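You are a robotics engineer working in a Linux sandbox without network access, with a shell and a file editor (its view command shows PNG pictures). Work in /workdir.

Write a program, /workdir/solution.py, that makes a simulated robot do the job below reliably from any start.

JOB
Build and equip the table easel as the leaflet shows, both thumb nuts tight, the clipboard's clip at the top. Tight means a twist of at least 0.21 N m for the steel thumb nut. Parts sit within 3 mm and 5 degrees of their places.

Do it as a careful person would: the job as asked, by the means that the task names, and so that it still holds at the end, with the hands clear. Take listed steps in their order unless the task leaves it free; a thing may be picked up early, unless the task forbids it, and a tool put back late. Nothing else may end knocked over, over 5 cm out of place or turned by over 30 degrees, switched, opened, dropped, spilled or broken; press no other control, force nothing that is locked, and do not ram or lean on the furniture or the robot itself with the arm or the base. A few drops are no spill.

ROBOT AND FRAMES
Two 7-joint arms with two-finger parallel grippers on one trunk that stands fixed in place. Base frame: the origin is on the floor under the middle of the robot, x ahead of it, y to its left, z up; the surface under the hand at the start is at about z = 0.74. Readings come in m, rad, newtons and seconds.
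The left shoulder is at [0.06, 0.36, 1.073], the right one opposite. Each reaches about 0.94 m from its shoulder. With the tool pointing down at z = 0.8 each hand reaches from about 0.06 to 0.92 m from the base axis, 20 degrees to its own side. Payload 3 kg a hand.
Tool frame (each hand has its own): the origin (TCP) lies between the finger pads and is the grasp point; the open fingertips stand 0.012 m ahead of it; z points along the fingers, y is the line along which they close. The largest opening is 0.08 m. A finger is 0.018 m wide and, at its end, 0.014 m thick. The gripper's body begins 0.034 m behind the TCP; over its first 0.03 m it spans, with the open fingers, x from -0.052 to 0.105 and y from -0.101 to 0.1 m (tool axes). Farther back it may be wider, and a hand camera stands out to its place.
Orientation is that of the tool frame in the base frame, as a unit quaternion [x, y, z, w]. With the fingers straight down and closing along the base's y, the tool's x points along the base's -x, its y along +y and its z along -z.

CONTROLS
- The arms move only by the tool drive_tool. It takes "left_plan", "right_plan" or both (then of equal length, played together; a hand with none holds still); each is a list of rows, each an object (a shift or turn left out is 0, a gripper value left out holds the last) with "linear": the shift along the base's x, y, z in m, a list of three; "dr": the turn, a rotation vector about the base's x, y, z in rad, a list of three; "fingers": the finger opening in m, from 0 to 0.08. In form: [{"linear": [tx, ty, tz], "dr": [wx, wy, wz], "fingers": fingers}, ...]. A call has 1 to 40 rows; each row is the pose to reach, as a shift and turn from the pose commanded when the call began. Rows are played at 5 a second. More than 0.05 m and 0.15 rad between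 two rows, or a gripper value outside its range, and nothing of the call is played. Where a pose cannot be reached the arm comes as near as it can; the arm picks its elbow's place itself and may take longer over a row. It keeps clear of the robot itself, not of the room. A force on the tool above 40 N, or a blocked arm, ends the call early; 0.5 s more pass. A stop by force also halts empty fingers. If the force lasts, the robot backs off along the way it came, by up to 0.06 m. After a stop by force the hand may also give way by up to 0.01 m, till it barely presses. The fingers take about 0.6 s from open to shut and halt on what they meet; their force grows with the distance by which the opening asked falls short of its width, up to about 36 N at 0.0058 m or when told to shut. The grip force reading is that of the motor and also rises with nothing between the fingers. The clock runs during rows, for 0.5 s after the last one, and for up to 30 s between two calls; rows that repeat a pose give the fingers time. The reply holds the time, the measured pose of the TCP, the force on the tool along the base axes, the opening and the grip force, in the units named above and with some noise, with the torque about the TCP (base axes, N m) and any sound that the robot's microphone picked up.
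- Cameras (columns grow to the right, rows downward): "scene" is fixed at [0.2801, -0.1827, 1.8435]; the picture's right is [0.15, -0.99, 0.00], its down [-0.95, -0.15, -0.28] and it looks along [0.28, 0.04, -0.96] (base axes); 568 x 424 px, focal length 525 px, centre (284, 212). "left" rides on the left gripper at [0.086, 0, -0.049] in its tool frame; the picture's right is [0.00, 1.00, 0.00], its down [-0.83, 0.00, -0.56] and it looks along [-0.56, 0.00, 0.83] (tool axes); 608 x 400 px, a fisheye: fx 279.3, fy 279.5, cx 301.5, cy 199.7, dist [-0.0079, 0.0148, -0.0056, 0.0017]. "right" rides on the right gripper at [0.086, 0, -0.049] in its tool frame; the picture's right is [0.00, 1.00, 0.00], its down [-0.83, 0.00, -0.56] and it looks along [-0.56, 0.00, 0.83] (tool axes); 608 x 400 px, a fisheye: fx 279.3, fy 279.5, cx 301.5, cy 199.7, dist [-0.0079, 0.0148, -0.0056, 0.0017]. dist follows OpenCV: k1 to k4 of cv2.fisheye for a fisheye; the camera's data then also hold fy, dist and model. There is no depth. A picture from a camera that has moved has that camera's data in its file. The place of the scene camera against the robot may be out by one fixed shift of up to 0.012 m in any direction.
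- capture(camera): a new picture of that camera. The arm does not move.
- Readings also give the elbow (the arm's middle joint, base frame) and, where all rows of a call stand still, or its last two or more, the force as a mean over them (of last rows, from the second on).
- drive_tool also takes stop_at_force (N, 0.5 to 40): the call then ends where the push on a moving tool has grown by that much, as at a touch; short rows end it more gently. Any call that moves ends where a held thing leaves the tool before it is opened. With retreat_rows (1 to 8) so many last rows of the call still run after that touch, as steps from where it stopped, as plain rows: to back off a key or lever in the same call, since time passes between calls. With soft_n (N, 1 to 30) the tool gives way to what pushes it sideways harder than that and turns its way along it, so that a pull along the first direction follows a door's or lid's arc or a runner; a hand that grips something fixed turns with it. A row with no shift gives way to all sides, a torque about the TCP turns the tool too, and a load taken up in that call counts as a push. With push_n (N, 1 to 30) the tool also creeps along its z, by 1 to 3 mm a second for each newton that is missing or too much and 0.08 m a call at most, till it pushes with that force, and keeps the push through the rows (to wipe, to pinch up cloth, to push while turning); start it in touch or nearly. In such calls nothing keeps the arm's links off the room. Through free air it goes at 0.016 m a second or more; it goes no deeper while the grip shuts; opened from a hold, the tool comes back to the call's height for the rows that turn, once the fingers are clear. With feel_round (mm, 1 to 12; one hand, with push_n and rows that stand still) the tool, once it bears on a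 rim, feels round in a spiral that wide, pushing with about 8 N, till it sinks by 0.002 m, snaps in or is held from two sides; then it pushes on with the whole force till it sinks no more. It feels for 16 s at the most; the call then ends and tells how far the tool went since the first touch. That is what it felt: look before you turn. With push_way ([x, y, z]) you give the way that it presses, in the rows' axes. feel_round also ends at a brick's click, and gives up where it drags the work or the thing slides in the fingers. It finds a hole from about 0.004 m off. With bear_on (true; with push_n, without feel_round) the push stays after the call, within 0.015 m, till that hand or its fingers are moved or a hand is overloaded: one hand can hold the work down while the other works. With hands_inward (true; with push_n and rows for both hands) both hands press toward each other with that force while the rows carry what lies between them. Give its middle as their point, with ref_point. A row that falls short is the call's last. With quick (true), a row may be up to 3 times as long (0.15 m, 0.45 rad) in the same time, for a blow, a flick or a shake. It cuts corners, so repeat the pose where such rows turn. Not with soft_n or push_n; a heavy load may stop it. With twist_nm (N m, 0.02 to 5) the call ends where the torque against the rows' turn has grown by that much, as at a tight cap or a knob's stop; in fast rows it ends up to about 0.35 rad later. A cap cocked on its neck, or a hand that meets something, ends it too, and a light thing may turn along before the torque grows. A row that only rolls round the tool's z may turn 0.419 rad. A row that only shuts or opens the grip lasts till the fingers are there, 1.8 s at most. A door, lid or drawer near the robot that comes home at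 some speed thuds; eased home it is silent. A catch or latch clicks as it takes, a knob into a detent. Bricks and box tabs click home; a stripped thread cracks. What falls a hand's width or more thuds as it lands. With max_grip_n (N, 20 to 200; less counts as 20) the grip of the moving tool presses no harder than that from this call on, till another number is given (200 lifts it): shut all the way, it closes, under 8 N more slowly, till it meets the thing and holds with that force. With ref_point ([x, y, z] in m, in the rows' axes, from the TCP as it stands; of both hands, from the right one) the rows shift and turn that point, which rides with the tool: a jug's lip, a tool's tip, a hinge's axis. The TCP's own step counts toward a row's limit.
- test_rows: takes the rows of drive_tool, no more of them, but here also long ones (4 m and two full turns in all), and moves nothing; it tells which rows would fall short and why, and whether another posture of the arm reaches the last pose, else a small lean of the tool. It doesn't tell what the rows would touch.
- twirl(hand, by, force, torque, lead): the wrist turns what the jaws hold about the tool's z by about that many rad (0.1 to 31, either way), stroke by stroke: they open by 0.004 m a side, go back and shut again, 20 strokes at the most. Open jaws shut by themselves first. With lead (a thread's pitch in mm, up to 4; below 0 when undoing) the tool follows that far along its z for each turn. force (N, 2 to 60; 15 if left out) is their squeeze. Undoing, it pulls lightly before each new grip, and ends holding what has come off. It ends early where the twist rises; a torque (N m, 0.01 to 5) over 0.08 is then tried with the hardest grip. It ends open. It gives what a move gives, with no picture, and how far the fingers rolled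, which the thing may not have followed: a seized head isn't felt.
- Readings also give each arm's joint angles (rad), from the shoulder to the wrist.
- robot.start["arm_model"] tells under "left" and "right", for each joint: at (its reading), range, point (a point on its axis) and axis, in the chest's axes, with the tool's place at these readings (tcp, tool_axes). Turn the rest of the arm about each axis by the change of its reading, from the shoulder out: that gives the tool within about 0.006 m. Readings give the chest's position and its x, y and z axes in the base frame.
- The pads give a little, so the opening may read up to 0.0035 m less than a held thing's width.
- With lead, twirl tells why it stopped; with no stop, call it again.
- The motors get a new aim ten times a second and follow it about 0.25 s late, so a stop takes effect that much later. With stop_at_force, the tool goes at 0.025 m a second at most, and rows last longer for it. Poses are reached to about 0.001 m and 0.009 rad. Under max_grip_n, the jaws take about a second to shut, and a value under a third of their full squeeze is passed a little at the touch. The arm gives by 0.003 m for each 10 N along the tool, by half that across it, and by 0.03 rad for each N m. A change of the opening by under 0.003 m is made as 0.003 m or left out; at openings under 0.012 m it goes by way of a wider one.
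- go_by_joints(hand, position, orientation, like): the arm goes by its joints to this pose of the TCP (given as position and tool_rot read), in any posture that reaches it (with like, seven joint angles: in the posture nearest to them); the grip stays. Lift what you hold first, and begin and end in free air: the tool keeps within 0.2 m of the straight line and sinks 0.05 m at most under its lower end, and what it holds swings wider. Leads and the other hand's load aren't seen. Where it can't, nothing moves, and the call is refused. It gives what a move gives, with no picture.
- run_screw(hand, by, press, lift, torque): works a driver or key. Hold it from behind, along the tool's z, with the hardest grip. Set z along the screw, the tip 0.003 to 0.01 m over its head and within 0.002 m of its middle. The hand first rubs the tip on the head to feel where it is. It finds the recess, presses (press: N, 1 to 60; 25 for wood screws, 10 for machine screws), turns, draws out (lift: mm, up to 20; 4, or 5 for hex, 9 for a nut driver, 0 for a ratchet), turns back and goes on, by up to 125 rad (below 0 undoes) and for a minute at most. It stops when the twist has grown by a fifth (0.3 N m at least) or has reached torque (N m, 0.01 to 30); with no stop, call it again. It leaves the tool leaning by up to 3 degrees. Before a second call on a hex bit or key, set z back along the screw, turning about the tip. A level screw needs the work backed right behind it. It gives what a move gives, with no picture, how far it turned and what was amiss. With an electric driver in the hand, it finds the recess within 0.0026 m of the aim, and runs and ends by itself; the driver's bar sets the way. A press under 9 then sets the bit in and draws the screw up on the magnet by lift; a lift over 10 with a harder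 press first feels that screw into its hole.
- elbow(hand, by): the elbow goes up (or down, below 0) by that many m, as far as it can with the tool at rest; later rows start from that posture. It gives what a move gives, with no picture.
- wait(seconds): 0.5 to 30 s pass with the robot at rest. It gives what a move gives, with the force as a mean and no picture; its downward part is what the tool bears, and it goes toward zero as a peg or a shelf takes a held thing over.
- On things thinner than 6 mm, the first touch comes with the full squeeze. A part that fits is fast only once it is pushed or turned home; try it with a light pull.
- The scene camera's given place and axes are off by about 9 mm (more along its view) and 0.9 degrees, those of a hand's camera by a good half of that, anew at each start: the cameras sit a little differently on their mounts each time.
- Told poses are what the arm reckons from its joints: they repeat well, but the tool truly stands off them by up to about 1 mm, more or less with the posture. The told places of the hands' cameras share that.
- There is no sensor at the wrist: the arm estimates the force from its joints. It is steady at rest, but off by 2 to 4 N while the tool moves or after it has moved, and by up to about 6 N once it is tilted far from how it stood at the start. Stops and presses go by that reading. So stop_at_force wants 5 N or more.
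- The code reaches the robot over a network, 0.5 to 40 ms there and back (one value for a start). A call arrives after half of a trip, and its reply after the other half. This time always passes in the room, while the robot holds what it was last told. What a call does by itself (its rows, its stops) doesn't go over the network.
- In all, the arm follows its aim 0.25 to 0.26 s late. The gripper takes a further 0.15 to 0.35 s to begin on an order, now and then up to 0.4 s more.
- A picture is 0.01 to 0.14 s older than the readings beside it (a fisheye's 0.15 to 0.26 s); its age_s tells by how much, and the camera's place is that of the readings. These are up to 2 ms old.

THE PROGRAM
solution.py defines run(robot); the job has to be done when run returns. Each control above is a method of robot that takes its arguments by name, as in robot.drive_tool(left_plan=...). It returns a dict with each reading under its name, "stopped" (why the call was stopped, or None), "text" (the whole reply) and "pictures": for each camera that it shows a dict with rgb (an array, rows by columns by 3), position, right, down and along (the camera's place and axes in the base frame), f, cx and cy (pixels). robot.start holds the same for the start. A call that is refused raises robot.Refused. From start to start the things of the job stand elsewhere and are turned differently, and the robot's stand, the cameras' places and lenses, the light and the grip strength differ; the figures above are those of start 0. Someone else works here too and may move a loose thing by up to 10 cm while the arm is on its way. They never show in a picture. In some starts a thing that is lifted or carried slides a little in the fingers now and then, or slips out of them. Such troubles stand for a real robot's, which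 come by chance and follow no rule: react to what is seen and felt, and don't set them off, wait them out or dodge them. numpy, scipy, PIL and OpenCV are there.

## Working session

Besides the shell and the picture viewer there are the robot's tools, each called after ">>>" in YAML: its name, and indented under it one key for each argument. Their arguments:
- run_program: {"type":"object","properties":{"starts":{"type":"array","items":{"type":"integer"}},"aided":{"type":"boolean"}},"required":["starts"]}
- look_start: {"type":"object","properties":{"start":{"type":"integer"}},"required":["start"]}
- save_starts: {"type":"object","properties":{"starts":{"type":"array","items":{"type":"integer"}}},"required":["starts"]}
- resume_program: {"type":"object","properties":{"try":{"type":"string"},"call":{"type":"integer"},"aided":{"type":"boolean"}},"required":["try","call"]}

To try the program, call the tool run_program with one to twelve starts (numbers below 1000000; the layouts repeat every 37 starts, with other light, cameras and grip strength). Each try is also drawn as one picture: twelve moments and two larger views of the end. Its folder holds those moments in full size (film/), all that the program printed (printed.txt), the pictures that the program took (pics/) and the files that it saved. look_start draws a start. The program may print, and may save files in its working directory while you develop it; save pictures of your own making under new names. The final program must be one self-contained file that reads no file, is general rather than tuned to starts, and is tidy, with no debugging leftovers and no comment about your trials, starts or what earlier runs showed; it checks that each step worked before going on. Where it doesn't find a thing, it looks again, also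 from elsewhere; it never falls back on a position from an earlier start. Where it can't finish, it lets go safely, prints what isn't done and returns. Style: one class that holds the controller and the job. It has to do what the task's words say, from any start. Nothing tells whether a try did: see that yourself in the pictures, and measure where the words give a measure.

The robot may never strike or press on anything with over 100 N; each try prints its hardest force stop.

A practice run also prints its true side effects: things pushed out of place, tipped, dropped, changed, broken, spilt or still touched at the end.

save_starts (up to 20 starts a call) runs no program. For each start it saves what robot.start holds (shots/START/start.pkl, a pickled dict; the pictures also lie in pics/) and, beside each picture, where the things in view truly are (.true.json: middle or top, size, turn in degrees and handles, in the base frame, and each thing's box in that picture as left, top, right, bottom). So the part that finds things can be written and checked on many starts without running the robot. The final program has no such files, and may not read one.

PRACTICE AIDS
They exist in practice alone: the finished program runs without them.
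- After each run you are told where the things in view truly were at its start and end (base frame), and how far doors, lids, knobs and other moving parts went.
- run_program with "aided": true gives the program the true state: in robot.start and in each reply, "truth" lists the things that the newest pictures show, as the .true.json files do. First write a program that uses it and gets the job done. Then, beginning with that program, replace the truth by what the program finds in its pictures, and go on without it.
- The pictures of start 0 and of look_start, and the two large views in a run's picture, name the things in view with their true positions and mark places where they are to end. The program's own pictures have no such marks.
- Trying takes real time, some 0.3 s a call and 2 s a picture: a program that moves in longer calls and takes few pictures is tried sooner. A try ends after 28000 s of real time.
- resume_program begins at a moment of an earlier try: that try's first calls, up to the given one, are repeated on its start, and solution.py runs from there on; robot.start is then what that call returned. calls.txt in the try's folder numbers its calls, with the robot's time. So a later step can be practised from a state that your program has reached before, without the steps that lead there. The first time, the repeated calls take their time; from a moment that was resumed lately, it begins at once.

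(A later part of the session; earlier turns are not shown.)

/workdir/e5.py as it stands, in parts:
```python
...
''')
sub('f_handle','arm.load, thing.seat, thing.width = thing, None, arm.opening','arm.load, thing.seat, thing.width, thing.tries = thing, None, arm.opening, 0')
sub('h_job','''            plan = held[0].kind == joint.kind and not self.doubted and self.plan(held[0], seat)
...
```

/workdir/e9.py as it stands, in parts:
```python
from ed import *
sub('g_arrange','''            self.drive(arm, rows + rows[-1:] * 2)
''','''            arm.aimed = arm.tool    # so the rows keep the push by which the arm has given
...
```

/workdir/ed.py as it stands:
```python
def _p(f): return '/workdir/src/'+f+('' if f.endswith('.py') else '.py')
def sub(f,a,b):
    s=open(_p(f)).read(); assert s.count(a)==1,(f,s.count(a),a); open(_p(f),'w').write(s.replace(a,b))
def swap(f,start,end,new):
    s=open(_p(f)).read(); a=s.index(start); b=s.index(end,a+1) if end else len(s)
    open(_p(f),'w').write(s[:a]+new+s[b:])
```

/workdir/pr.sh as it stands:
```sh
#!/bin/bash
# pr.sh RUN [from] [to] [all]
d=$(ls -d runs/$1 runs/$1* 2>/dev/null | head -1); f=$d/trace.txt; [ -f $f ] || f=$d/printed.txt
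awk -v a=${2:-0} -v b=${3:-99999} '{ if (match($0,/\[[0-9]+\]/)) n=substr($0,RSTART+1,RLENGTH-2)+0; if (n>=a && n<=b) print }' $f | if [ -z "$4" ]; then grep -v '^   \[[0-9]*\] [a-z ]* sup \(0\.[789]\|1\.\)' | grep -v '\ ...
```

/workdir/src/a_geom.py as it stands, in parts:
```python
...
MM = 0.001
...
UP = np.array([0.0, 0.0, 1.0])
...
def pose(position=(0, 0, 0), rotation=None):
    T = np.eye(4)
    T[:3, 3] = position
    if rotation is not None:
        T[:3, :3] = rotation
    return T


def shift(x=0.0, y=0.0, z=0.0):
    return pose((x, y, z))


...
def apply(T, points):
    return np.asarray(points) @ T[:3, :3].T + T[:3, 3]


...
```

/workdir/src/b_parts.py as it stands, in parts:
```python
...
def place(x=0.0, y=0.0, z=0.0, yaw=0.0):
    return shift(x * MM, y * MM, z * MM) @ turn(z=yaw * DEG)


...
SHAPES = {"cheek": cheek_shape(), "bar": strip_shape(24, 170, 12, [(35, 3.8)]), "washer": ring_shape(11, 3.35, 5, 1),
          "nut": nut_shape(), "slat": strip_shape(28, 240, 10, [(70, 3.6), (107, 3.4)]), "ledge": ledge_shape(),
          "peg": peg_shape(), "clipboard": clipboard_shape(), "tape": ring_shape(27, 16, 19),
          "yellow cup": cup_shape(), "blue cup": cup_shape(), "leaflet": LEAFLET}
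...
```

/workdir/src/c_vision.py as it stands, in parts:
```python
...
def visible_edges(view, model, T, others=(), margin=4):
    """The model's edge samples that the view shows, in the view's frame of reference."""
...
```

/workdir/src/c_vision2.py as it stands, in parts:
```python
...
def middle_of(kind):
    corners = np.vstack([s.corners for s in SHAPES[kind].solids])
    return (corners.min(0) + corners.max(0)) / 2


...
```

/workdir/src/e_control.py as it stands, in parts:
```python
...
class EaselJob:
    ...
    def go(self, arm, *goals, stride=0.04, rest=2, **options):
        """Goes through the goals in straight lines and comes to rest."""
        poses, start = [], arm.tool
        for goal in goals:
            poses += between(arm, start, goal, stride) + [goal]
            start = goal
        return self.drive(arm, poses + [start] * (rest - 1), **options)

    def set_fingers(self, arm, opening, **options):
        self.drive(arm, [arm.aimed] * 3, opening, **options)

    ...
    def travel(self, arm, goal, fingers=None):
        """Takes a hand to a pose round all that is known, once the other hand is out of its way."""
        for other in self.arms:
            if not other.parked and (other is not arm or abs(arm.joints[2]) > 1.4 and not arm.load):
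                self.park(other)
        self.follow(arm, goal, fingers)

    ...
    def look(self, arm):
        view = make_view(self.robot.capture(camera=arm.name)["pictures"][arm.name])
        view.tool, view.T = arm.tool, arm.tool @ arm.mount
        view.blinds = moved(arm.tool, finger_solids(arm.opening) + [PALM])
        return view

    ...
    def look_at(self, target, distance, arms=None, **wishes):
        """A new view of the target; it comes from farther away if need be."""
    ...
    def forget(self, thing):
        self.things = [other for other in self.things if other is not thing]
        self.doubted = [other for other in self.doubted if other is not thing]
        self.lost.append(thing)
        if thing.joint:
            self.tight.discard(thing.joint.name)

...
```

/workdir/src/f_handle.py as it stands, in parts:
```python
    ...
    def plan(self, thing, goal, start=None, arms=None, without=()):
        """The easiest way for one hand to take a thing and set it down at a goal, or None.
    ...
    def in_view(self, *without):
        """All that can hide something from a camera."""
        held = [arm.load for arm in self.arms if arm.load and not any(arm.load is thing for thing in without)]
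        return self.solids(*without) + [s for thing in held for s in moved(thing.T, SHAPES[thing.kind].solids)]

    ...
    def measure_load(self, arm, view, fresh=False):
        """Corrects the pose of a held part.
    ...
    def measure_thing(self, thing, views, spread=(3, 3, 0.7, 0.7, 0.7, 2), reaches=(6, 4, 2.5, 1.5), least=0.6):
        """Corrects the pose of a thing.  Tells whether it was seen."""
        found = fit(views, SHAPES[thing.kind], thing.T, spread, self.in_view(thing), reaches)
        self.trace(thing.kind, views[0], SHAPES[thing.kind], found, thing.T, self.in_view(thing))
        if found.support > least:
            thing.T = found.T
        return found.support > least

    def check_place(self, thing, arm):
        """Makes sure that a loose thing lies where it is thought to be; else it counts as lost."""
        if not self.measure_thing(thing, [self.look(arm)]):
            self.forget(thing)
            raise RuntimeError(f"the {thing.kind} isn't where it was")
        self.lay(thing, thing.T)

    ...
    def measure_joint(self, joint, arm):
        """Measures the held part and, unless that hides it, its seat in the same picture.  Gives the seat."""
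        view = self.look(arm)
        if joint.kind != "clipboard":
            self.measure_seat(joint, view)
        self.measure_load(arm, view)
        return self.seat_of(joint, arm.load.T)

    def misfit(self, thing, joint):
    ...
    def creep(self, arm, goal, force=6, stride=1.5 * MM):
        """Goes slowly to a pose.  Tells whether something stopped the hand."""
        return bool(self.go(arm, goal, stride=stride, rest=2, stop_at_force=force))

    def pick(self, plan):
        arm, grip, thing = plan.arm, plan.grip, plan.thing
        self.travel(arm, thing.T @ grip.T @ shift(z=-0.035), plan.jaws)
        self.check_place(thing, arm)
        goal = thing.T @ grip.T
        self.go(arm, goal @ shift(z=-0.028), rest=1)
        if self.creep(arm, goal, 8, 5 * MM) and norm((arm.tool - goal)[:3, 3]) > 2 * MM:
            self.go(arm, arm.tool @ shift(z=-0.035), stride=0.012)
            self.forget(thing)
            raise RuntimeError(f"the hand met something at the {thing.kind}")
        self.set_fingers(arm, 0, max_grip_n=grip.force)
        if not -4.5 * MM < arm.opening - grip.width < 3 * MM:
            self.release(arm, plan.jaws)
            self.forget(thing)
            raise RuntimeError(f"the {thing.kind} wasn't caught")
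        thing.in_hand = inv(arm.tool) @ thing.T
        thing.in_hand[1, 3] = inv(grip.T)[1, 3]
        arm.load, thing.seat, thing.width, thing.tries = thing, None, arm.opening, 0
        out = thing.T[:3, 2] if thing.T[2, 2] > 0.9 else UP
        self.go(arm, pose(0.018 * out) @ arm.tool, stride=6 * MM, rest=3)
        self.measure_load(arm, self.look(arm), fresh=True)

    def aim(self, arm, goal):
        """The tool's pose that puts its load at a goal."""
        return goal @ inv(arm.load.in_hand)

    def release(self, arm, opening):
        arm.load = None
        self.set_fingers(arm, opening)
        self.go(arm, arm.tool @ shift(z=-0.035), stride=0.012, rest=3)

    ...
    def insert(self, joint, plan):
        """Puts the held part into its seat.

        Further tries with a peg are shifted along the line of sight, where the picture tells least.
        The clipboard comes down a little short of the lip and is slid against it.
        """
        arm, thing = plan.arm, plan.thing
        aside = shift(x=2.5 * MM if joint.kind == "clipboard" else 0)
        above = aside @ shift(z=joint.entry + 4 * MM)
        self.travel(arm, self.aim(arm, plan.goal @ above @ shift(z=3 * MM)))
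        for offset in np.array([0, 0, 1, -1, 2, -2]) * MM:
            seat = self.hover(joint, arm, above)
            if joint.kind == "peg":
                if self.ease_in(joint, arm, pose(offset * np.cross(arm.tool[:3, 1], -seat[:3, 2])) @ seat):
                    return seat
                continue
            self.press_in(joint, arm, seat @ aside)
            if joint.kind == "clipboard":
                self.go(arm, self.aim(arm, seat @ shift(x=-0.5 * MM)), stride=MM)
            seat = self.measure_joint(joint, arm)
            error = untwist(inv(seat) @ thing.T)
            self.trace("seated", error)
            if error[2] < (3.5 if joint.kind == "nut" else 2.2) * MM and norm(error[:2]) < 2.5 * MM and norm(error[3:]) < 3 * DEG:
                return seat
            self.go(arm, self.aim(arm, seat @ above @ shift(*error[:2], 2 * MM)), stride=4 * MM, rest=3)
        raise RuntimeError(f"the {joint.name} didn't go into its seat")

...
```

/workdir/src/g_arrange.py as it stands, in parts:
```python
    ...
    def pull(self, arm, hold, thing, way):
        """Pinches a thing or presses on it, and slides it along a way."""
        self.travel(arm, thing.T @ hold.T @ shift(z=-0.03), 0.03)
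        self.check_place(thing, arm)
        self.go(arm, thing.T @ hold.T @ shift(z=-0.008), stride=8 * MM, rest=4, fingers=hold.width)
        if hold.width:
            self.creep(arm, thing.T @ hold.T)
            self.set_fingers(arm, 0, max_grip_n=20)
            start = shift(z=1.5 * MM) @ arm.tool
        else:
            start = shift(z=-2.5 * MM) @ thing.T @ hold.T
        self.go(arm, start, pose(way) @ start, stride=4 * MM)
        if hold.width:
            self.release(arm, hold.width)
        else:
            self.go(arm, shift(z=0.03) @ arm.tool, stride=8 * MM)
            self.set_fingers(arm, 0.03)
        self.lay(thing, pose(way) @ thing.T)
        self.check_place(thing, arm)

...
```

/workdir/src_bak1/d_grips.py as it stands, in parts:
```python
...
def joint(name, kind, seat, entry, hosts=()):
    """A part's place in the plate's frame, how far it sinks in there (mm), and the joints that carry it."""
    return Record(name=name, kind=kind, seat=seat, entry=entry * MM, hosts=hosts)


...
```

```bash
cd /workdir && cat src/b_parts.py src/c_vision2.py src/d_arm.py src/d_stances.py
```

```text
# ---------------------------------------------------------------- the kit
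# The plate's frame lies on its top in the middle of the easel, x to the rear.  The parts' own
# frames lie in the middle of their undersides.  Figures in this section are millimetres.

SLOPE = 20 * DEG
MAT, TABLE = -16.0, -25.0
STUD_X, STUD_Y, STUD_TOP = 103.0, 35.0, 44.5
DOWELS = (-84.1, -23.9, 38.1)


def place(x=0.0, y=0.0, z=0.0, yaw=0.0):
    return shift(x * MM, y * MM, z * MM) @ turn(z=yaw * DEG)


def on_slope(x):
    """The frame on a cheek's sloping edge."""
    return place(x, 0, 26.6 + (x + 98) * np.tan(SLOPE)) @ turn(y=-SLOPE)


def plate_shape():
    edges = [box_edges((-112, 124.6), (-198, 122), (MAT, 0), 6), circle(15.3, 20, 24, (80, -164))]
    edges += [rectangle((-70.6, 70.6), (y - 6.6, y + 6.6), 0, dark=1) for y in (-70, 70)]
    edges += [circle(26, 0, 36, (x, -164), dark=1) for x in (-78, -2)]
    solids = [box((-112, 124.6), (-198, 122), (MAT, 0)), cylinder(15.3, (0, 20), (80, -164))]
    solids += [cylinder(3, (0, STUD_TOP), (STUD_X, y)) for y in (-STUD_Y, STUD_Y)]
    rods = [(place(STUD_X, y), 2.9, 0, STUD_TOP - 3) for y in (-STUD_Y, STUD_Y)]
    return shape(solids, edges, rods + [(place(80, -164), 15.3, 0, 18)])


def cheek_shape():
    ridge = [(x, on_slope(x)[2, 3] / MM) for x in (-99, 58.5)]
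    profile = [(-70, 0), (-99, 0), *ridge, (58.5, 15.7), (120.5, 15.7), (120.5, 0), (70, 0)]
    edges = [line((a[0], y, a[1]), (b[0], y, b[1])) for a, b in zip(profile, profile[1:]) for y in (-6, 6)]
    edges += [line((x, -6, z), (x, 6, z), 3) for x, z in profile[1:-1]]
    solids = [hull([(x * MM, y * MM, z * MM) for x, z in [(-99, 0), *ridge, (58.5, 0)] for y in (-6, 6)]),
              box((58.5, 120.5), (-6, 6), (0, 15.7)), box((-70, 70), (-6, 6), (-11, 0))]
    for x in DOWELS:
        solids += moved(on_slope(x), [cylinder(3, (0, 7.5))])
        edges.append(moved_edges(on_slope(x), circle(2.8, 7.5, 12)))
    return shape(solids, edges, [(on_slope(x), 3, -0.5, 6.5) for x in DOWELS])


def strip_shape(width, length, height, holes):
    limits = (-width / 2, width / 2), (-length / 2, length / 2), (0, height)
    bores = [circle(radius, height, 12, (0, side * y), dark=1) for y, radius in holes for side in (-1, 1)]
    return shape([box(*limits)], [box_edges(*limits, 6)] + bores)


def ledge_shape():
    profile = [(-7.5, 10), (16, 10), (16, 0), (-16, 0), (-16, 28), (-7.5, 28)]
    edges = [line((x, -120, z), (x, 120, z), 6) for x, z in profile]
    edges += [outline([(x, y, z) for x, z in profile]) for y in (-120, 120)]
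    edges += [circle(3.6, 10, 12, (0, y), dark=1) for y in (-70, 70)]
    return shape([box((-16, 16), (-120, 120), (0, 10)), box((-16, -7.5), (-120, 120), (10, 28))], edges)


def clipboard_shape():
    board = (-70, 70), (-95, 95), (0, 4.8)
    clip = (48.9, 68.2), (-24, 24), (4.8, 7.8)
    handle = (53.5, 63), (-14.5, 14.5), (7.8, 23.6)
    edges = [rectangle((-65.4, 63.5), (-90.5, 90.5), 4.8, 6, dark=-1), rectangle(*clip[:2], 7.8, 3)]
    edges += [line((70, -95, 4.8), (70, 95, 4.8), 6), line((53.5, -14.5, 23.6), (53.5, 14.5, 23.6), 3)]
    for side in (-1, 1):
        edges += [line((-70, 95 * side, 4.8), (70, 95 * side, 4.8), 6), line((53.5, 14.5 * side, 23.6), (63, 14.5 * side, 23.6), 3)]
    return shape([box(*board), box(*clip), box(*handle)], edges)


def ring_shape(radius, bore, height, dark=0):
    return shape([cylinder(radius, (0, height))],
                 [circle(radius, height, 28), circle(radius, 0, 28), circle(bore, height, 16, dark=dark)],
                 [(np.eye(4), radius, 0, height)])


def nut_shape():
    return shape([cylinder(13.8, (5.3, 16)), cylinder(8, (0, 5.3))],
                 [circle(13.7, 16, 28), circle(13.7, 5.3, 28), circle(3.1, 16, 12, dark=1), circle(8, 0, 16), circle(3.1, 0, 8, dark=1)],
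                 [(np.eye(4), 13.7, 5.3, 16), (np.eye(4), 8, 0, 5.3)])


def peg_shape():
    head = hull(np.vstack([ring_points(6.8, 9, 16), ring_points(6.8, 24.2, 16), ring_points(4, 28, 16)]))
    return shape([head, cylinder(3, (0, 9))], [circle(4, 28, 12), circle(6.8, 24.2, 12), circle(6.8, 9, 16)],
                 [(np.eye(4), 6.8, 9, 24.2), (np.eye(4), 3, 0, 9)])


def cup_shape():
    body = hull(np.vstack([ring_points(22, 0, 16), ring_points(25, 4, 16), ring_points(25, 46, 16)]))
    return shape([body], [circle(25, 46, 40), circle(22, 46, 40)], [(np.eye(4), 25, 5, 46)])


def stand_shape():
    """The mat with its rails, holders and peg block, in the frame that the plate has at first."""
    boxes = [((-210, 130), (-487, 412), (TABLE, MAT)), ((-190, -160), (-212, -122), (MAT, -2))]
    boxes += [((-100, 125), (y - 5, y + 5), (MAT, -6)) for y in (232, 322)]
    boxes += [((x - 16, x + 16), (-430, -262), (MAT, 0)) for x in (-155, -85)]
    boxes += [((-20, 110), (-447, -267), (MAT, -6))]
    bores = [circle(3.7, -2, 12, (-175, y), dark=1) for y in (-142, -192)]
    return shape([box(*b) for b in boxes], [box_edges(*b, 8) for b in boxes] + bores)


PLATE, STAND = plate_shape(), stand_shape()
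TABLE_TOP = box((-255, 600), (-700, 900), (TABLE - 40, TABLE))
LEAFLET = joined((place(z=TABLE + 6) @ turn(y=30 * DEG),
                  shape([box((0, 30), (-210, 210), (-6, 297))], [outline([(0, -210, 0), (0, 210, 0), (0, 210, 297), (0, -210, 297)], 8)])))
SHAPES = {"cheek": cheek_shape(), "bar": strip_shape(24, 170, 12, [(35, 3.8)]), "washer": ring_shape(11, 3.35, 5, 1),
          "nut": nut_shape(), "slat": strip_shape(28, 240, 10, [(70, 3.6), (107, 3.4)]), "ledge": ledge_shape(),
          "peg": peg_shape(), "clipboard": clipboard_shape(), "tape": ring_shape(27, 16, 19),
          "yellow cup": cup_shape(), "blue cup": cup_shape(), "leaflet": LEAFLET}
RACKED = [("cheek", place(-85, -346, 0, -90)), ("cheek", place(-155, -346, 0, -90)), ("bar", place(-80, 277, -6)),
          ("slat", place(-20, 277, -6)), ("slat", place(41, 277, -6)), ("ledge", place(105, 277, -6)),
          ("clipboard", place(45, -357, -6))]
RESTS = [("clipboard", place(10, -357, -6)), ("clipboard", place(-120, -355)),
         ("peg", place(-148, -425)), ("peg", place(-78, -425))]
SKINS = {kind: skin_of(model.solids) for kind, model in SHAPES.items()}


def distance(kind, T, solids, limit=0.012):
    """The least distance between a part at a pose and the solids, up to a limit."""
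    corners = apply(inv(T), np.vstack([s.corners for s in solids]))
    return min(clearance(apply(T, SKINS[kind]), solids, limit), clearance(corners, SHAPES[kind].solids, limit))
# ---------------------------------------------------------------- loose parts

# Colours as log(red / green) and log(blue / green) against the mat's, and how far they may stray.
TINTS = {"washer": (-0.11, 0.19, 0.1), "nut": (-0.11, 0.19, 0.14), "peg": (0.68, 0.02, 0.36), "tape": (-0.39, -0.02, 0.15),
         "yellow cup": (0.11, -0.9, 0.42), "blue cup": (-0.5, 0.66, 0.3)}
ROUND, CUPS = set(TINTS), ("yellow cup", "blue cup")


def middle_of(kind):
    corners = np.vstack([s.corners for s in SHAPES[kind].solids])
    return (corners.min(0) + corners.max(0)) / 2


def floor_under(point, solids, above=0.2):
    """The height of the first solid below a point that is raised by so much."""
    return point[2] + above - first_hit(point + above * UP, -UP[None], solids)[0][0]


def strange_patches(view, solids, kinds):
    """Patches that have the colour of one of the kinds and not that of the solid which should be seen there.

    The first solid is the mat.  The lower a patch's odds, the likelier it is a part: one of the right size, near, on a broad floor.
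    """
    height, width = view.image.shape[:2]
    pixels = grid(np.arange(0, height, 2), np.arange(0, width, 2))[:, ::-1]
    ways = rays(view, pixels)
    depth, index = first_hit(view.T[:3, 3], ways, solids)
    valid = in_frame(view, pixels) & (depth < 0.45) & np.isinf(first_hit(view.T[:3, 3], ways, view.blinds, 2 * MM)[0])
    red, green, blue = np.log(view.image[::2, ::2] + 8).transpose(2, 0, 1)
    glare = green - cv2.medianBlur((green * 40).astype(np.uint8), 31) / 40
    colours = np.stack([red - green, blue - green, 0.2 * glare], -1).reshape(-1, 3)
    mat = valid & (index == 0)
    colours[:, :2] -= np.median(colours[mat, :2], 0) if mat.sum() > 500 else (0.19, -0.34)
    strange = np.zeros(len(pixels), np.float32)
    for i in np.unique(index[valid]):
        here = valid & (index == i)
        strange[here] = norm(colours[here] - np.median(colours[here], 0), axis=1)
    strange = cv2.morphologyEx(strange.reshape(green.shape), cv2.MORPH_OPEN, np.ones((3, 3))).ravel() > 0.06
    broad = np.array([s.radius > 0.19 and np.ptp(s.corners[:, 2]) < 0.05 for s in solids])
    patches = []
    for kind in kinds:
        mask = strange & (norm(colours[:, :2] - TINTS[kind][:2], axis=1) < TINTS[kind][2])
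        mask = cv2.morphologyEx(mask.reshape(green.shape).astype(np.uint8), cv2.MORPH_CLOSE, np.ones((3, 3)))
        count, labels = cv2.connectedComponents(mask)
        usual = (SHAPES[kind].solids[0].radius * 1.4) ** 2
        for label in range(1, count):
            here = (labels.ravel() == label) & valid
            area = np.sum((2 * depth[here] / view.f[0]) ** 2)
            if 0.2 < area / usual < 6:
                way = unit(ways[here].mean(0))
                level = np.median(view.T[2, 3] + depth[here] * ways[here, 2]) + min(middle_of(kind)[2], 20 * MM)
                spot = view.T[:3, 3] + way * (level - view.T[2, 3]) / min(way[2], -0.1)
                odds = abs(np.log(area / usual)) + 3 * np.median(depth[here]) + 1 - np.mean(broad[index[here]])
                patches.append(Record(kind=kind, spot=spot, odds=odds))
    return patches


def resting(kind, rotation, spot, floor):
    """The pose of a part that is turned so, has its middle over the spot and touches the floor."""
    T = pose(spot) @ rotation @ pose(-middle_of(kind))
    return shift(z=floor - min(apply(T, s.corners)[:, 2].min() for s in SHAPES[kind].solids)) @ T


def showing(views, spot, solids):
    """The three nearest of the views that show a spot."""
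    around = [s for s in solids if clearance(spot[None], [s]) > 3 * MM]
    able = [view for view in views if in_frame(view, project(view, spot), 12) and norm(view.T[:3, 3] - spot) < 0.42
            and not hidden(view.T[:3, 3], spot[None], view.blinds + around, 0)[0]]
    return sorted(able, key=lambda view: norm(view.T[:3, 3] - spot))[:3]


def identify(kind, spot, views, solids, may_tilt=True, span=12 * MM):
    """The pose of a round part near a spot: upright, unless it fits clearly better at a tilt."""
    model, near = SHAPES[kind], [s for s in solids if clearance(spot[None], [s], 0.1) < 0.1]
    floors = {round(floor_under(spot + offset, near, 0.02), 3) for offset in grid(*[steps(span, span)] * 2, [0])}
    floors = [z for z in floors if abs(z - spot[2]) < 0.05]
    if not floors or not views:
        return Record(T=pose(spot), support=0.0, count=0)
    shifts = grid(*[steps(span, span / 8)] * 2, [0])
    stands = floors + [z - 9 * MM for z in floors if kind == "peg"]
    poses = search(views, model, [resting(kind, np.eye(4), spot, z) for z in stands], shifts, near)
    upright = best_fit(views, model, poses, (3, 3, 0.7, 0.5, 0.5, 0), near)
    if upright.support > 0.92 or not may_tilt:
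        return upright
    tilts = [turn(z=a) @ turn(y=tilt) for tilt in np.array([15, 35, 55, 72, 90, 125] if kind not in CUPS else [12, 24]) * DEG
             for a in np.linspace(0, 2 * np.pi, int(6 + 24 * np.sin(tilt)), endpoint=False)] + [turn(y=np.pi)] * (kind == "nut")
    shifts = grid(*[steps(span, span / 6)] * 2, steps(3 * MM, 3 * MM))
    poses = search(views, model, [resting(kind, R, spot, min(floors)) for R in tilts], shifts, near, keep=12, plain=0.12)
    tilted = best_fit(views, model, poses + [upright.T], (4, 4, 4, 12, 12, 0), near, (3, 2, 2, 1.5))
    if kind in ("washer", "tape") and tilted.T[2, 2] < 0:
        tilted.T = tilted.T @ overturned(kind)
    return tilted if tilted.support > upright.support + 0.05 else upright


def trace_long_part(thing, views, solids):
    """Fits for a long part that has been shifted or has fallen from where it was last."""
    model, middle = SHAPES[thing.kind], apply(thing.T, middle_of(thing.kind))
    floors = {round(floor_under(point, solids, 0.0), 3) for point in apply(thing.T, model.edges[::12, :3]) + 5 * MM * UP}
    starts = [thing.T] + [resting(thing.kind, turn(z=yaw_of(thing.T)), middle, z) for z in floors if np.isfinite(z)]
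    poses = [about(middle, turn(z=a)) @ T for T in starts for a in steps(36, 3) * DEG]
    poses = search(views, model, poses, grid(*[steps(0.11, 0.004)] * 2, [0]), solids, width=2.5, keep=10)
    return [fit(views, model, T, (6, 6, 6, 8, 8, 4), solids, (8, 6, 4, 3, 2, 1.5)) for T in poses]


def room_around(frame, solids):
    """A function that tells how far points in a frame lie from the solids, as seen from above."""
    free = np.ones((1400, 1400), np.uint8)
    for s in solids:
        corners = apply(inv(frame), s.corners)[:, 1::-1] / MM + 700
        cv2.fillConvexPoly(free, cv2.convexHull(corners.round().astype(np.int32)), 0)
    gaps = cv2.distanceTransform(free, cv2.DIST_L2, 5) * MM
    return lambda points: sample(gaps, points[..., 1::-1] / MM + 700)
# ---------------------------------------------------------------- arms and hands

DOWN = pose(rotation=np.diag([-1.0, 1.0, -1.0]))
OPEN = 0.08
TIP = 12.3
CAMERA = (0.086, 0, -0.049)


def box_skin(xs, ys, zs, pitch):
    """Points on the faces of a box given in millimetres."""
    points = grid(*(np.linspace(a, b, int(np.ceil((b - a) / pitch)) + 1) for a, b in (xs, ys, zs)))
    return points[np.any((points == points.min(0)) | (points == points.max(0)), 1)] * MM


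def fingertip_shape():
    """The outlines of the black pads of the open hand."""
    lines = [((8.7, 49.4, -4), (8.7, 49.25, 9), (0, -1, 0)), ((8.7, 42.5, 9.9), (8.7, 48.5, 9.9), (0, 0, -1)),
             ((7, 48.2, -5.5), (-7, 48.2, -5.5), (0, -1, 0)), ((-8.7, 40.5, -5.2), (-8.7, 47.5, -5.4), (0, 0, 1)),
             ((-8.7, 39.9, -5), (-8.7, 39.9, 0.5), (0, 1, 0))]
    edges = np.vstack([line(a, b, 1.2, dark) for a, b, dark in lines])
    return shape([], [edges, edges * [*np.tile([1, -1, 1], 3), -1]])


FINGERTIPS = fingertip_shape()
PALM = hull(np.vstack([grid((-20, 20), (-101, 101), [-34]), grid((-28, 28), (-103, 103), (-48, -100))]) * MM)
BODY_SKIN = np.vstack([box_skin((-20, 20), (-101, 101), (-48, -34), 7), box_skin((-31, 31), (-103, 103), (-100, -48), 9),
                       box_skin((-52, -28), (-17, 17), (-75, -40), 8), box_skin((30, 105), (-20, 20), (-78, -34), 8),
                       *(ring_points(52, z, 24) for z in range(-200, -99, 14))])
FINGER_SKIN = np.vstack([box_skin((-9, 9), (0, 14), (-6, 9), 3.6), box_skin((-10, 10), (8, 20), (-15, -8), 5),
                         box_skin((-10.5, 10.5), (12, 26.5), (-34, -17), 5.5)])
TIP_SKIN = grid(np.linspace(-8.7, 8.7, 5), np.linspace(0, 13, 5), [TIP]) * MM
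BALL = unit(grid(*[steps(2, 1)] * 3)[np.abs(grid(*[steps(2, 1)] * 3)).max(1) == 2])


def both_fingers(points, opening):
    points = points + (0, opening / 2, 0)
    return np.vstack([points, points * (1, -1, 1)])


def finger_solids(opening):
    tip = grid((-9, 9), (0, 14), (-6.5, TIP))
    shank = np.vstack([grid((-9, 9), (6, 14), [-5]), grid((-10.5, 10.5), (12, 26.5), (-24, -35))])
    return [hull(half) for corners in (tip, shank) for half in np.split(both_fingers(corners * MM, opening), 2)]


def posture(arm, T):
    """How an arm with its elbow up stands for a tool pose, or for an array of them."""
    def across(v, axis):
        return unit(v - axis * np.sum(v * axis, -1, keepdims=True))

    upper, lower = 0.3266, 0.3928
    axis = T[..., :3, 2]
    flange = T[..., :3, 3] - 0.207 * axis - arm.shoulder
    outward = across(flange * (1, 1, 0), axis)
    for _ in range(5):
        wrist = flange - 0.088 * outward
        stretch = norm(wrist, axis=-1, keepdims=True)
        dip = 0.212 + np.arccos(np.clip((stretch ** 2 + lower ** 2 - upper ** 2) / (2 * stretch * lower), -1, 1))
        forearm = unit(wrist) * np.cos(dip) - across(UP, unit(wrist)) * np.sin(dip)
        outward = unit(outward + 2 * across(forearm, axis))
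    roll = arm.side * np.arctan2(np.sum(np.cross(outward, T[..., :3, 0]) * axis, -1), -np.sum(outward * T[..., :3, 0], -1))
    swivel = np.sum(unit(np.cross(UP, wrist)) * np.cross(outward, axis), -1)
    return Record(wrist=wrist + arm.shoulder, forearm=forearm, stretch=stretch[..., 0], roll=wrap(roll + 0.785),
                  bend=np.arccos(np.sum(forearm * axis, -1)), swivel=np.arccos(np.clip(swivel, -1, 1)))


def strain(arm, T):
    """How near a tool pose takes the arm to its limits: nil well inside them, infinite beyond."""
    p = posture(arm, T)
    shares = np.array([(p.stretch - 0.66) / 0.05, (0.55 - p.bend) / 0.3, (np.abs(p.roll) - 2.0) / 0.6,
                       (p.swivel - 0.9) / 0.7, (0.36 - p.stretch) / 0.08, (-arm.side * T[..., 1, 3] - 0.15) / 0.18])
    return np.where(shares.max(0) > 1, np.inf, np.sum(np.maximum(shares, 0) ** 2, 0))


def arm_skin(arm, T):
    """Points on the hand's body, the wrist and the forearm's end."""
    p = posture(arm, T)
    return np.vstack([apply(T, BODY_SKIN)] + [p.wrist - back * p.forearm + 0.075 * BALL for back in (0, 0.07, 0.14)])


def leeway(arm, T, opening, solids, limit=11 * MM):
    """What the hand has to spare from the solids, beyond the least that it needs; below zero it would touch."""
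    if clearance(apply(T, both_fingers(TIP_SKIN, opening)), solids, MM) < 0.2 * MM:
        return -1.0
    fingers = clearance(apply(T, both_fingers(FINGER_SKIN, opening)), solids, limit + 1.2 * MM) - 1.2 * MM
    return fingers if fingers < 0 else min(fingers, clearance(arm_skin(arm, T), solids, limit + 3 * MM) - 3 * MM)


def tool_pose(position, axis, heading):
    """The tool pointing along an axis; with the heading nil its camera is on the robot's side."""
    return pose(position) @ align(-UP, axis) @ turn(z=heading) @ DOWN


def heading_of(arm, T):
    """A pose's heading, counted so that the wrist turns between any two headings without meeting its stop."""
    heading = yaw_of(align(T[:3, 2], -UP) @ T @ DOWN)
    return heading + 2 * np.pi * np.round((radial(arm, T[:3, 3]) + arm.side * (posture(arm, T).roll - 0.785) - heading) / (2 * np.pi))


def radial(arm, point):
    return np.arctan2(point[1] - arm.shoulder[1], point[0] - arm.shoulder[0])


def blend(arm, A, B, share, turn_share):
    """The pose a share of the way from A to B, turned by another share; a cup in the hand tilts no more than it must."""
    a, b = heading_of(arm, A), heading_of(arm, B)
    mean = A + turn_share * (B - A)
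    T = tool_pose((A + share * (B - A))[:3, 3], unit(mean[:3, 2]), a + turn_share * (b - a))
    if arm.load and arm.load.kind in CUPS:
        T = about(T[:3, 3], align((T @ arm.load.in_hand)[:3, 2], unit((mean @ arm.load.in_hand)[:3, 2]))) @ T
    return T


def between(arm, A, B, stride, swing=0.13):
    """Poses that lead from A to B, the latter included."""
    angle = abs(heading_of(arm, B) - heading_of(arm, A)) + angle_between(A[:3, 2], B[:3, 2])
    count = np.ceil(max(norm(B[:3, 3] - A[:3, 3]) / stride, angle / swing, 1))
    return [blend(arm, A, B, t, t) for t in np.arange(1, count + 1) / count]


def paced(poses, strides):
    """Rows along the poses, each no longer than the stride that is given for its place."""
    moves = np.array([untwist(inv(A) @ B) for A, B in zip(poses, poses[1:])])
    lengths, angles = norm(moves[:, :3], axis=1), norm(moves[:, 3:], axis=1)
    durations = np.maximum((lengths + 0.1 * angles) / np.minimum(strides[1:], strides[:-1]), angles / 0.13)
    times = np.r_[0, np.cumsum(durations + 1e-6)]
    places = np.interp(np.linspace(0, times[-1], int(times[-1]) + 2)[1:-1], times, np.arange(len(poses)))
    return [poses[int(p)] @ twist(moves[int(p)] * (p % 1)) for p in places] + poses[-1:]
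# ---------------------------------------------------------------- stances of the plate
# Where the studs or the post are out of reach, the plate is slid and turned on the mat for a while.

STANCE_AXES = np.arange(-180, 16, 5), np.arange(-100, 61, 5), np.arange(-5, 91, 2.5)
STANCES = np.array([place(x, y, 0, yaw) for x, y, yaw in grid(*STANCE_AXES)]).reshape(*map(len, STANCE_AXES), 4, 4)
STRIDES = norm(grid(*[(-1, 0, 1)] * 3), axis=1).reshape(3, 3, 3)
PLATE_RIM = rectangle((-112, 124.6), (-198, 122), 0, 8)[:, :3]
# Points of the plate that must stay over the mat, since parts are pressed in there.
PLATE_LOADS = np.array([(x * MM, y * MM, 0, 1) for x, y in ((STUD_X, STUD_Y), (38, 107), (-50, 0), (-40, -164))])


def stance_of(T):
    return np.r_[T[:2, 3] / MM, yaw_of(T) / DEG]


def nearest_stance(T):
    return tuple(np.abs(axis - value).argmin() for axis, value in zip(STANCE_AXES, stance_of(T)))


def in_plate_way(plates, T, kind):
    """For each pose of the plate, whether a round thing at T is too near it."""
    offset = apply(T, middle_of(kind))[:2] - plates[..., :2, 3]
    local = np.einsum("...ji,...j->...i", plates[..., :2, :2], offset) - PLATE.solids[0].middle[:2]
    outside = np.maximum(np.abs(local) - np.ptp(PLATE_RIM, axis=0)[:2] / 2, 0)
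    radius = SHAPES[kind].solids[0].radius if T[2, 2] < 0.99 else np.abs(SHAPES[kind].edges[:, 0]).max()
    return norm(outside, axis=-1) < radius + 7 * MM


def wrenching(way, point):
    """The largest twist that a hand at a point of the plate needs to slide it along a way, for each newton of its friction."""
    centre, spread = np.array([6, -25, 0]) * MM, 0.11
    moves = np.array([untwist(pose(-centre) @ inv(A) @ B @ pose(centre)) for A, B in zip(way, way[1:])])
    forces = unit(moves[:, [0, 1, 5]] * (1, 1, spread))
    return np.abs(spread * forces[:, 2] + np.cross(centre - point, forces * (1, 1, 0))[:, 2]).max()


def plate_way(cost, goal, start):
    """Poses that lead from the start to a stance, down the slope of the cost and smoothed."""
    padded, cells = np.pad(cost, 1, constant_values=np.inf), [np.array(goal)]
    while cost[tuple(cells[-1])] > 0:
        around = padded[tuple(slice(i, i + 3) for i in cells[-1])] + np.where(STRIDES > 0, STRIDES, np.inf)
        cells.append(cells[-1] + np.unravel_index(around.argmin(), around.shape) - 1)
    way = np.array([[axis[i] for axis, i in zip(STANCE_AXES, cell)] for cell in cells[::-1]])
    way = np.vstack([stance_of(start), ndimage.uniform_filter1d(way, 3, axis=0, mode="nearest")[1:-1], way[-1]])
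    return np.array([place(x, y, 0, yaw) for x, y, yaw in way])
```

```bash
cd /workdir && cat > e10.py <<'EOF'
from ed import *
# 1 cheek aim
sub('f_handle','''        aside = shift(x=2.5 * MM if joint.kind == "clipboard" else 0)
''','''        aside = place(x={"clipboard": 2.5, "cheek": -0.8}.get(joint.kind, 0))
''')
# 2 hidden view
sub('f_handle','''        if found.support > least:
            thing.T = found.T
        return found.support > least
''','''        seen = found.support > least and found.count > 5
        if seen:
            thing.T = found.T
        return seen
''')
sub('f_handle','''        if not self.measure_thing(thing, [self.look(arm)]):
            self.forget(thing)
''','''        view = self.look(arm)
        if len(visible_edges(view, SHAPES[thing.kind], thing.T, self.in_view(thing))) < 25:
            view = self.look_at(apply(thing.T, middle_of(thing.kind)), 0.16, [arm])
        if not self.measure_thing(thing, [view]):
            self.forget(thing)
''')
swap('f_handle','    def pick(self, plan):','    def aim(self',
'''    def approach(self, arm, thing, hold, opening):
        """Brings a hand before a hold on a loose thing and measures the thing anew."""
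        self.travel(arm, thing.T @ hold @ shift(z=-0.035), opening)
        before = arm.tool
        self.check_place(thing, arm)
        if arm.tool is not before:
            self.travel(arm, thing.T @ hold @ shift(z=-0.035), opening)

    def grasp(self, plan):
        """Closes a hand on the thing before it.  Tells whether it has it; if not, the hand has drawn back."""
        arm, grip, thing = plan.arm, plan.grip, plan.thing
        goal = thing.T @ grip.T
        self.go(arm, goal @ shift(z=-0.028), rest=1)
        blocked = self.creep(arm, goal, 8, 5 * MM) and norm((arm.tool - goal)[:3, 3]) > 2 * MM
        if not blocked:
            self.set_fingers(arm, 0, max_grip_n=grip.force)
        if blocked or not -4.5 * MM < arm.opening - grip.width < 3 * MM:
            self.release(arm, plan.jaws)
            return False
        thing.in_hand = inv(arm.tool) @ thing.T
        thing.in_hand[1, 3] = inv(grip.T)[1, 3]
        arm.load, thing.seat, thing.width, thing.tries = thing, None, arm.opening, 0
        return True

    def pick(self, plan):
        arm, thing = plan.arm, plan.thing
        self.approach(arm, thing, plan.grip.T, plan.jaws)
        thing.origin = thing.T
        if not self.grasp(plan):
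            self.forget(thing)
            raise RuntimeError(f"the {thing.kind} wasn't caught")
        out = thing.T[:3, 2] if thing.T[2, 2] > 0.9 else UP
        self.go(arm, pose(0.018 * out) @ arm.tool, stride=6 * MM, rest=3)
        self.measure_load(arm, self.look(arm), fresh=True)

''')
sub('g_arrange','''        self.travel(arm, thing.T @ hold.T @ shift(z=-0.03), 0.03)
        self.check_place(thing, arm)
''','''        self.approach(arm, thing, hold.T, 0.03)
''')
EOF
python e10.py; cat src/a_geom.py | sed -n 1,219p | grep -n "^def \|^class " ; cat st.py; cat rp.py; cat sv.py | head -40; ls runs/031_start42 | head -30; ls runs | tail -12
```

```text
26:def pose(position=(0, 0, 0), rotation=None):
34:def shift(x=0.0, y=0.0, z=0.0):
38:def turn(x=0.0, y=0.0, z=0.0):
43:def twist(six):
47:def untwist(T):
51:def apply(T, points):
55:def about(point, T):
60:def unit(v):
64:def yaw_of(T):
68:def angle_between(a, b):
72:def align(a, b):
77:def levelled(T):
81:def wrap(angle):
87:def hull(corners):
95:def box(xs, ys, zs):
100:def ring_points(radius, z, count, centre=(0, 0)):
105:def cylinder(radius, zs, centre=(0, 0)):
109:def moved(T, solids):
118:def line(a, b, pitch=4.0, dark=(0, 0, 0)):
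127:def outline(corners, pitch=4.0, dark=0):
136:def rectangle(xs, ys, z, pitch=4.0, dark=0):
140:def box_edges(xs, ys, zs, pitch=4.0):
145:def circle(radius, z, count, centre=(0, 0), dark=0):
150:def moved_edges(T, edges):
154:def skin_of(solids, pitch=8 * MM):
164:def shape(solids, edges, rods=()):
169:def joined(*placed):
176:def flanks(rod, eye):
188:def first_hit(eye, ways, solids, grow=0.0):
204:def hidden(eye, points, solids, grow):
209:def clearance(points, solids, limit=0.03):
import sys; _a=sys.argv; sys.argv=_a[:1]
from dry import *
sys.argv=_a
def load(run,n):
    f=glob.glob(f'/workdir/runs/{run}*')[0]; i=int(f.split('start')[-1])%37
    j=dry(i); j.astray=[]; j.__dict__.update(pickle.load(open(f'{f}/state_{n}.pkl','rb'))[1])
    for t in j.things:
        if t.joint: t.joint=next(x for x in JOINTS if x.name==t.joint.name)
    return j
def why(j,w,P,table=None,every=False):
    for a in j.arms:
        S=j.solids(w)+moved(P,SHAPES[w.kind].solids); seen=0
        for i,g in enumerate(table or GRIPS[w.kind]):
            T=P@g.T; p=posture(a,T)
            if T[2,2]<-0.43 and abs(T[2,1])<0.4 and (j.jaws_for(a,T,g.width,S) or every) and p.stretch<0.75 and seen<14:
                seen+=1; print(' ',a.name,i,'axis',T[:3,2],'cam',T[:3,0],'in part',g.T[:3,2],'strain',strain(a,T).round(2),'st %.3f bend %.2f roll %.2f sw %.2f'%(p.stretch,p.bend,p.roll,p.swivel),j.jaws_for(a,T,g.width,S),'lee %.1f'%(1000*leeway(a,T,g.width+4*MM,S)))
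# replay a recorded run offline with the present sources
from st import *
from dev import readlog
class Stop(BaseException): pass
class Tape:
    Refused=KeyError
    def __init__(s,run,n,upto):
        f=glob.glob(f'/workdir/runs/{run}*')[0]; s.L=readlog(f); s.start=s.L[0][2]; s.n=n; s.upto=upto; s.truth=None; s.last=s.start; s.off=0
    def __getattr__(s,name):
        def call(**kw):
            s.n+=1
            if s.n>s.upto: raise Stop
            nm,k,r=s.L[s.n-s.off]
            if nm!=name: print('diverged at',s.n,nm,name); raise Stop
            if r.get('pictures'): s.truth=r.get('truth')
            else: s.last=r
            return r
        return call
def replay(cls,run,n,upto):
    j=load(run,n); j.__class__=cls; j.robot=Tape(run,n,upto)
    try: j.run()
    except Stop: pass
    return j
def true_of(j,t):
    c=apply(t.T,middle_of(t.kind)); xs=[x for x in j.robot.truth or [] if t.kind.split()[0] in x['name']]
    return np.array(min(xs,key=lambda x:norm(x['centre']-c))['centre']) if xs else c*np.nan
# usage: sv.py run_folder n1 n2 ... [s=scale] [c=cols] [z] (z = centre crop)
from dev import *
import sys
f=glob.glob(f'runs/{sys.argv[1]}*')[0]; opts=dict(a.split('=') for a in sys.argv[2:] if '=' in a); ns=[int(a) for a in sys.argv[2:] if a.isdigit()]
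caps=[r for n,kw,r in readlog(f) if n=='capture']; allv=sorted(int(x.split('_')[-1][:-4]) for x in glob.glob(f+'/view_*.pkl')); ims=[]
for n in ns:
    v=pickle.load(open(f'{f}/view_{n}.pkl','rb')); v.image=make_view(list(caps[allv.index(n)]['pictures'].values())[0]).image
    s=float(opts.get('s',1.25)); im=draw(v,[] if 'raw' in sys.argv else v.items,scale=s,gain=1.1)
    if 'z' in opts: z=int(opts['z']); cy=int(opts.get('y',200)); im=im[int(max(0,cy-z*0.75)*s):int((cy+z*0.75)*s),int((306-z)*s):int((306+z)*s)].copy()
    cv2.putText(im,str(n),(5,22),0,0.8,(0,255,255),2); ims.append(im)
tile(ims,int(opts.get('c',2)))
calls.txt
film
film.png
log.pkl
pics
printed.txt
solution.py
state_53.pkl
trace.txt
view_101.pkl
view_103.pkl
view_107.pkl
view_109.pkl
view_111.pkl
view_113.pkl
view_115.pkl
view_117.pkl
view_12.pkl
view_120.pkl
view_122.pkl
view_125.pkl
view_127.pkl
view_130.pkl
view_132.pkl
view_134.pkl
view_136.pkl
view_138.pkl
view_14.pkl
view_140.pkl
view_143.pkl
028_start62
028_start88
028_start90
028_start94
029_start62
030_start62
031_start39
031_start42
031_start44
031_start50
031_start58
031_start88
```

```bash
cd /workdir && sed -n '/^def visible_edges/,/^def calibrate/p' src/c_vision.py; ./pr.sh 031_start42 50 90 | cut -c1-170 | head -60
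```

```text
def visible_edges(view, model, T, others=(), margin=4):
    """The model's edge samples that the view shows, in the view's frame of reference."""
    eye = view.T[:3, 3]
    local_eye = apply(inv(T), eye)
    edges = np.vstack([model.edges] + [flanks(rod, local_eye) for rod in model.rods])
    edges = edges[in_frame(view, project(view, apply(T, edges[:, :3])), margin)]
    edges = moved_edges(T, edges[~hidden(local_eye, edges[:, :3], model.solids, -0.15 * MM)])
    edges = edges[~hidden(eye, edges[:, :3], view.blinds, 1.0 * MM)]
    return edges[~hidden(eye, edges[:, :3], others, 0.8 * MM)]


def edge_normals(view, edges):
    """Pixels of edge samples, the unit normals there and the sign of the expected step in brightness."""
    pixels = project(view, edges[:, :3])
    along = unit(project(view, edges[:, :3] + 1e-5 * edges[:, 3:6]) - pixels)
    normals = along[:, ::-1] * (1, -1)
    darker = np.sum((project(view, edges[:, :3] + 1e-5 * edges[:, 6:9]) - pixels) * normals, 1)
    return pixels, normals, -np.sign(darker.round(9))


def contrast(before, after, sign):
    """The size of a step between two colours (nil against the expected sign), and the level to weigh it by."""
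    step = after - before
    grey = step.mean(-1)
    size = np.sqrt(grey ** 2 + 2 * np.sum((step - grey[..., None]) ** 2, -1))
    return size * (grey * sign >= 0), 0.5 * (after + before).mean(-1) + 40


def measure_edges(view, edges, reach):
    """Finds each edge sample within some pixels along its normal.

    Gives the points, how a shift of each moves it along that normal, the offsets found and weights.
    """
    pixels, normals, sign = edge_normals(view, edges)
    steps = np.arange(-np.ceil(reach) - 1.5, np.ceil(reach) + 1.6, 0.5)
    spots = pixels[:, None] + steps[:, None] * normals[:, None]
    sideways = (normals[:, ::-1] * (1, -1))[:, None]
    profile = sum(sample(view.image, spots + k * sideways) for k in (-1, 0, 1)) / 3
    size, level = contrast(profile[:, :-4], profile[:, 4:], sign[:, None])
    a, b, c = size[:, :-2], size[:, 1:-1], size[:, 2:]
    strength = b / level[:, 1:-1] * ((b >= a) & (b > c))
    where = steps[3:-3]
    best = np.argmax(np.sqrt(strength) * np.exp(-0.5 * (where / reach) ** 2), 1)
    a, b, c, strength = (v[np.arange(len(best)), best] for v in (a, b, c, strength))
    offsets = where[best] + np.clip(0.25 * (c - a) / np.maximum(2 * b - a - c, 1e-9), -0.5, 0.5)
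    weights = np.clip((strength - 0.025) / 0.1, 0, 1)
    points = edges[:, :3]
    slopes = np.stack([np.sum((project(view, points + 1e-6 * axis) - pixels) * normals, 1) for axis in np.eye(3)], 1)
    return points, slopes / 1e-6, offsets, weights


def jacobian(points, slopes, T):
    """How the edge offsets change with a twist in the frame T."""
    return np.c_[slopes @ T[:3, :3], np.cross(points - T[:3, 3], slopes) @ T[:3, :3]]


def solve(J, offsets, weights, error, spread, scale):
    """A robust least-squares step, with a prior that the sum of error and step be within the spread."""
    step = np.zeros(len(spread))
    for k in range(6):
        w = weights / (1 + ((offsets - J @ step) / (scale * max(1, 3 - k))) ** 2) / PIXEL_NOISE ** 2
        H = (J * spread).T @ (J * spread * w[:, None]) + np.eye(len(spread))
        step = spread * np.linalg.solve(H, (J * spread).T @ (w * offsets) - error / spread)
    return step, np.sqrt(np.diag(inv(H))) * spread


def in_units(spread):
    """A spread given in millimetres and degrees, in metres and radians."""
    return np.maximum(np.array(spread, float), 1e-4) * np.repeat([MM, DEG], 3)


def fit(views, model, T, spread, others=(), reaches=(5, 3, 2, 1.5), prior=None):
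    """Refines a pose on the model's edges, each of which may be a little off.

    The spread is the prior's, in mm and degrees about the model's axes.  The pose is that which the
    first view sees; the other views may be a little out of place.
    """
    prior = T if prior is None else prior
    spread = np.r_[in_units(spread), np.full(3 * len(views) - 3, VIEW_ERROR)]
    slips = np.zeros((len(views), 3))
    result = Record(T=T, support=0.0, count=0, misses=0, doubt=spread[:6])
    for reach in reaches:
        rows = []
        for i, view in enumerate(views):
            seen_at = pose(slips[i]) @ T
            edges = visible_edges(view, model, seen_at, others)
            if len(edges):
                points, slopes, offsets, weights = measure_edges(view, edges, reach)
                J = np.c_[jacobian(points, slopes, seen_at), np.kron(np.eye(len(views))[i, 1:], slopes)]
                rows.append((J, offsets, weights, norm(slopes, axis=1), edges[:, 9] + 1j * i))
        if not rows:
            return result
        J, offsets, weights, scales, labels = (np.concatenate(column) for column in zip(*rows))
        own = (labels[:, None] == np.unique(labels)) * scales[:, None]
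        error = np.r_[untwist(inv(prior) @ T), slips[1:].ravel(), np.zeros(own.shape[1])]
        step, doubt = solve(np.c_[J, own], offsets, weights, error, np.r_[spread, np.full(own.shape[1], EDGE_ERROR)], max(0.4, reach / 4))
        step = step[:len(spread)]
        T = T @ twist(step[:6])
        slips[1:] += step[6:].reshape(-1, 3)
        agree = (np.abs(offsets - J @ step) < np.hypot(0.7, 1.5 * EDGE_ERROR * scales)) * np.minimum(1, 3 * weights)
        result = Record(T=T, support=agree.mean(), count=agree.sum(), misses=np.sum(1 - agree), doubt=doubt[:6])
    return result


def grid(*axes):
    """All combinations of the values given for each coordinate."""
    return np.stack(np.meshgrid(*axes, indexing="ij"), -1).reshape(-1, len(axes))


def steps(limit, pitch):
    return np.arange(-round(limit / pitch), round(limit / pitch) + 1) * pitch


def search(views, model, poses, shifts, others=(), width=1.5, keep=3, plain=0.25):
    """Tries each pose with each shift and gives those whose edges stand out most; a contrast beyond the plain one adds little."""
    found = []
    for T in poses:
        total, count = np.zeros(len(shifts)), 0
        for view in views:
            edges = visible_edges(view, model, T, others)
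            edges = edges[::1 + len(edges) // 150]
            if len(edges):
                _, normals, sign = edge_normals(view, edges)
                pixels = project(view, edges[:, :3] + shifts[:, None])
                size, level = contrast(*(sample(view.image, pixels + k * width * normals) for k in (-1, 1)), sign)
                total += np.tanh(size / level / plain).sum(1)
                count += len(edges)
        found.append((total.max() / (count + 5), pose(shifts[total.argmax()]) @ T))
    return [T for _, T in sorted(found, key=lambda item: -item[0])[:keep]]


def best_fit(views, model, poses, spread, others=(), reaches=(3, 2, 1.5)):
    return max((fit(views, model, T, spread, others, reaches) for T in poses), key=lambda result: result.support)


def plan_picture(view, xs, ys, z):
    """The view's colours on a level grid, and where they are valid."""
    points = grid(xs, ys, [z])
    pixels = project(view, points)
    valid = in_frame(view, pixels) & ~hidden(view.T[:3, 3], points, view.blinds, 2 * MM)
    return sample(view.image, pixels).reshape(len(xs), len(ys), 3), valid.reshape(len(xs), len(ys))


def plate_guess(views, z):
    """The middle of the bluest-green patch of the plate's size."""
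    pitch = 8 * MM
    xs, ys = np.arange(0.35, 1.1, pitch), np.arange(-0.6, 0.5, pitch)
    total = np.zeros((len(xs), len(ys)))
    for view in views:
        colours, valid = plan_picture(view, xs, ys, z)
        red, green, blue = np.moveaxis(np.log(colours + 10), -1, 0)
        teal = (green + blue) / 2 - red
        total += np.clip(teal - np.median(teal[valid]), -0.2, 0.4) * valid
    total = cv2.blur(total, (round(0.32 / pitch), round(0.236 / pitch)))
    i, j = np.unravel_index(total.argmax(), total.shape)
    return shift(xs[i], ys[j], z) @ place(-6, 38)


def calibrate(views, T, others):
 [53] found blue cup [-158.84 420.26 -17.88 -11.61 16.01 106.45] 0.91 219 TRUE d=[ 0.1 0.7 -1. ] tilt 17 vs 17
== [53] t=120 cpu=22 found
 [62] drive_tool stopped: stopped in row 34 (right hand): the held thing left the tool
trouble: the cheek slipped out of the fingers
 [63] recover
 [68] closer cheek sup 0.12 n 32 d [ 0. 0. -0. -0. 0. 0.] 
 [70] closer cheek sup 0.13 n 33 d [-0. 0. 0. 0. -0. 0.] 
 [72] closer cheek sup 0.15 n 40 d [-0. 0. 0. 0. -0. -0.] 
trouble: not found: cheek
```

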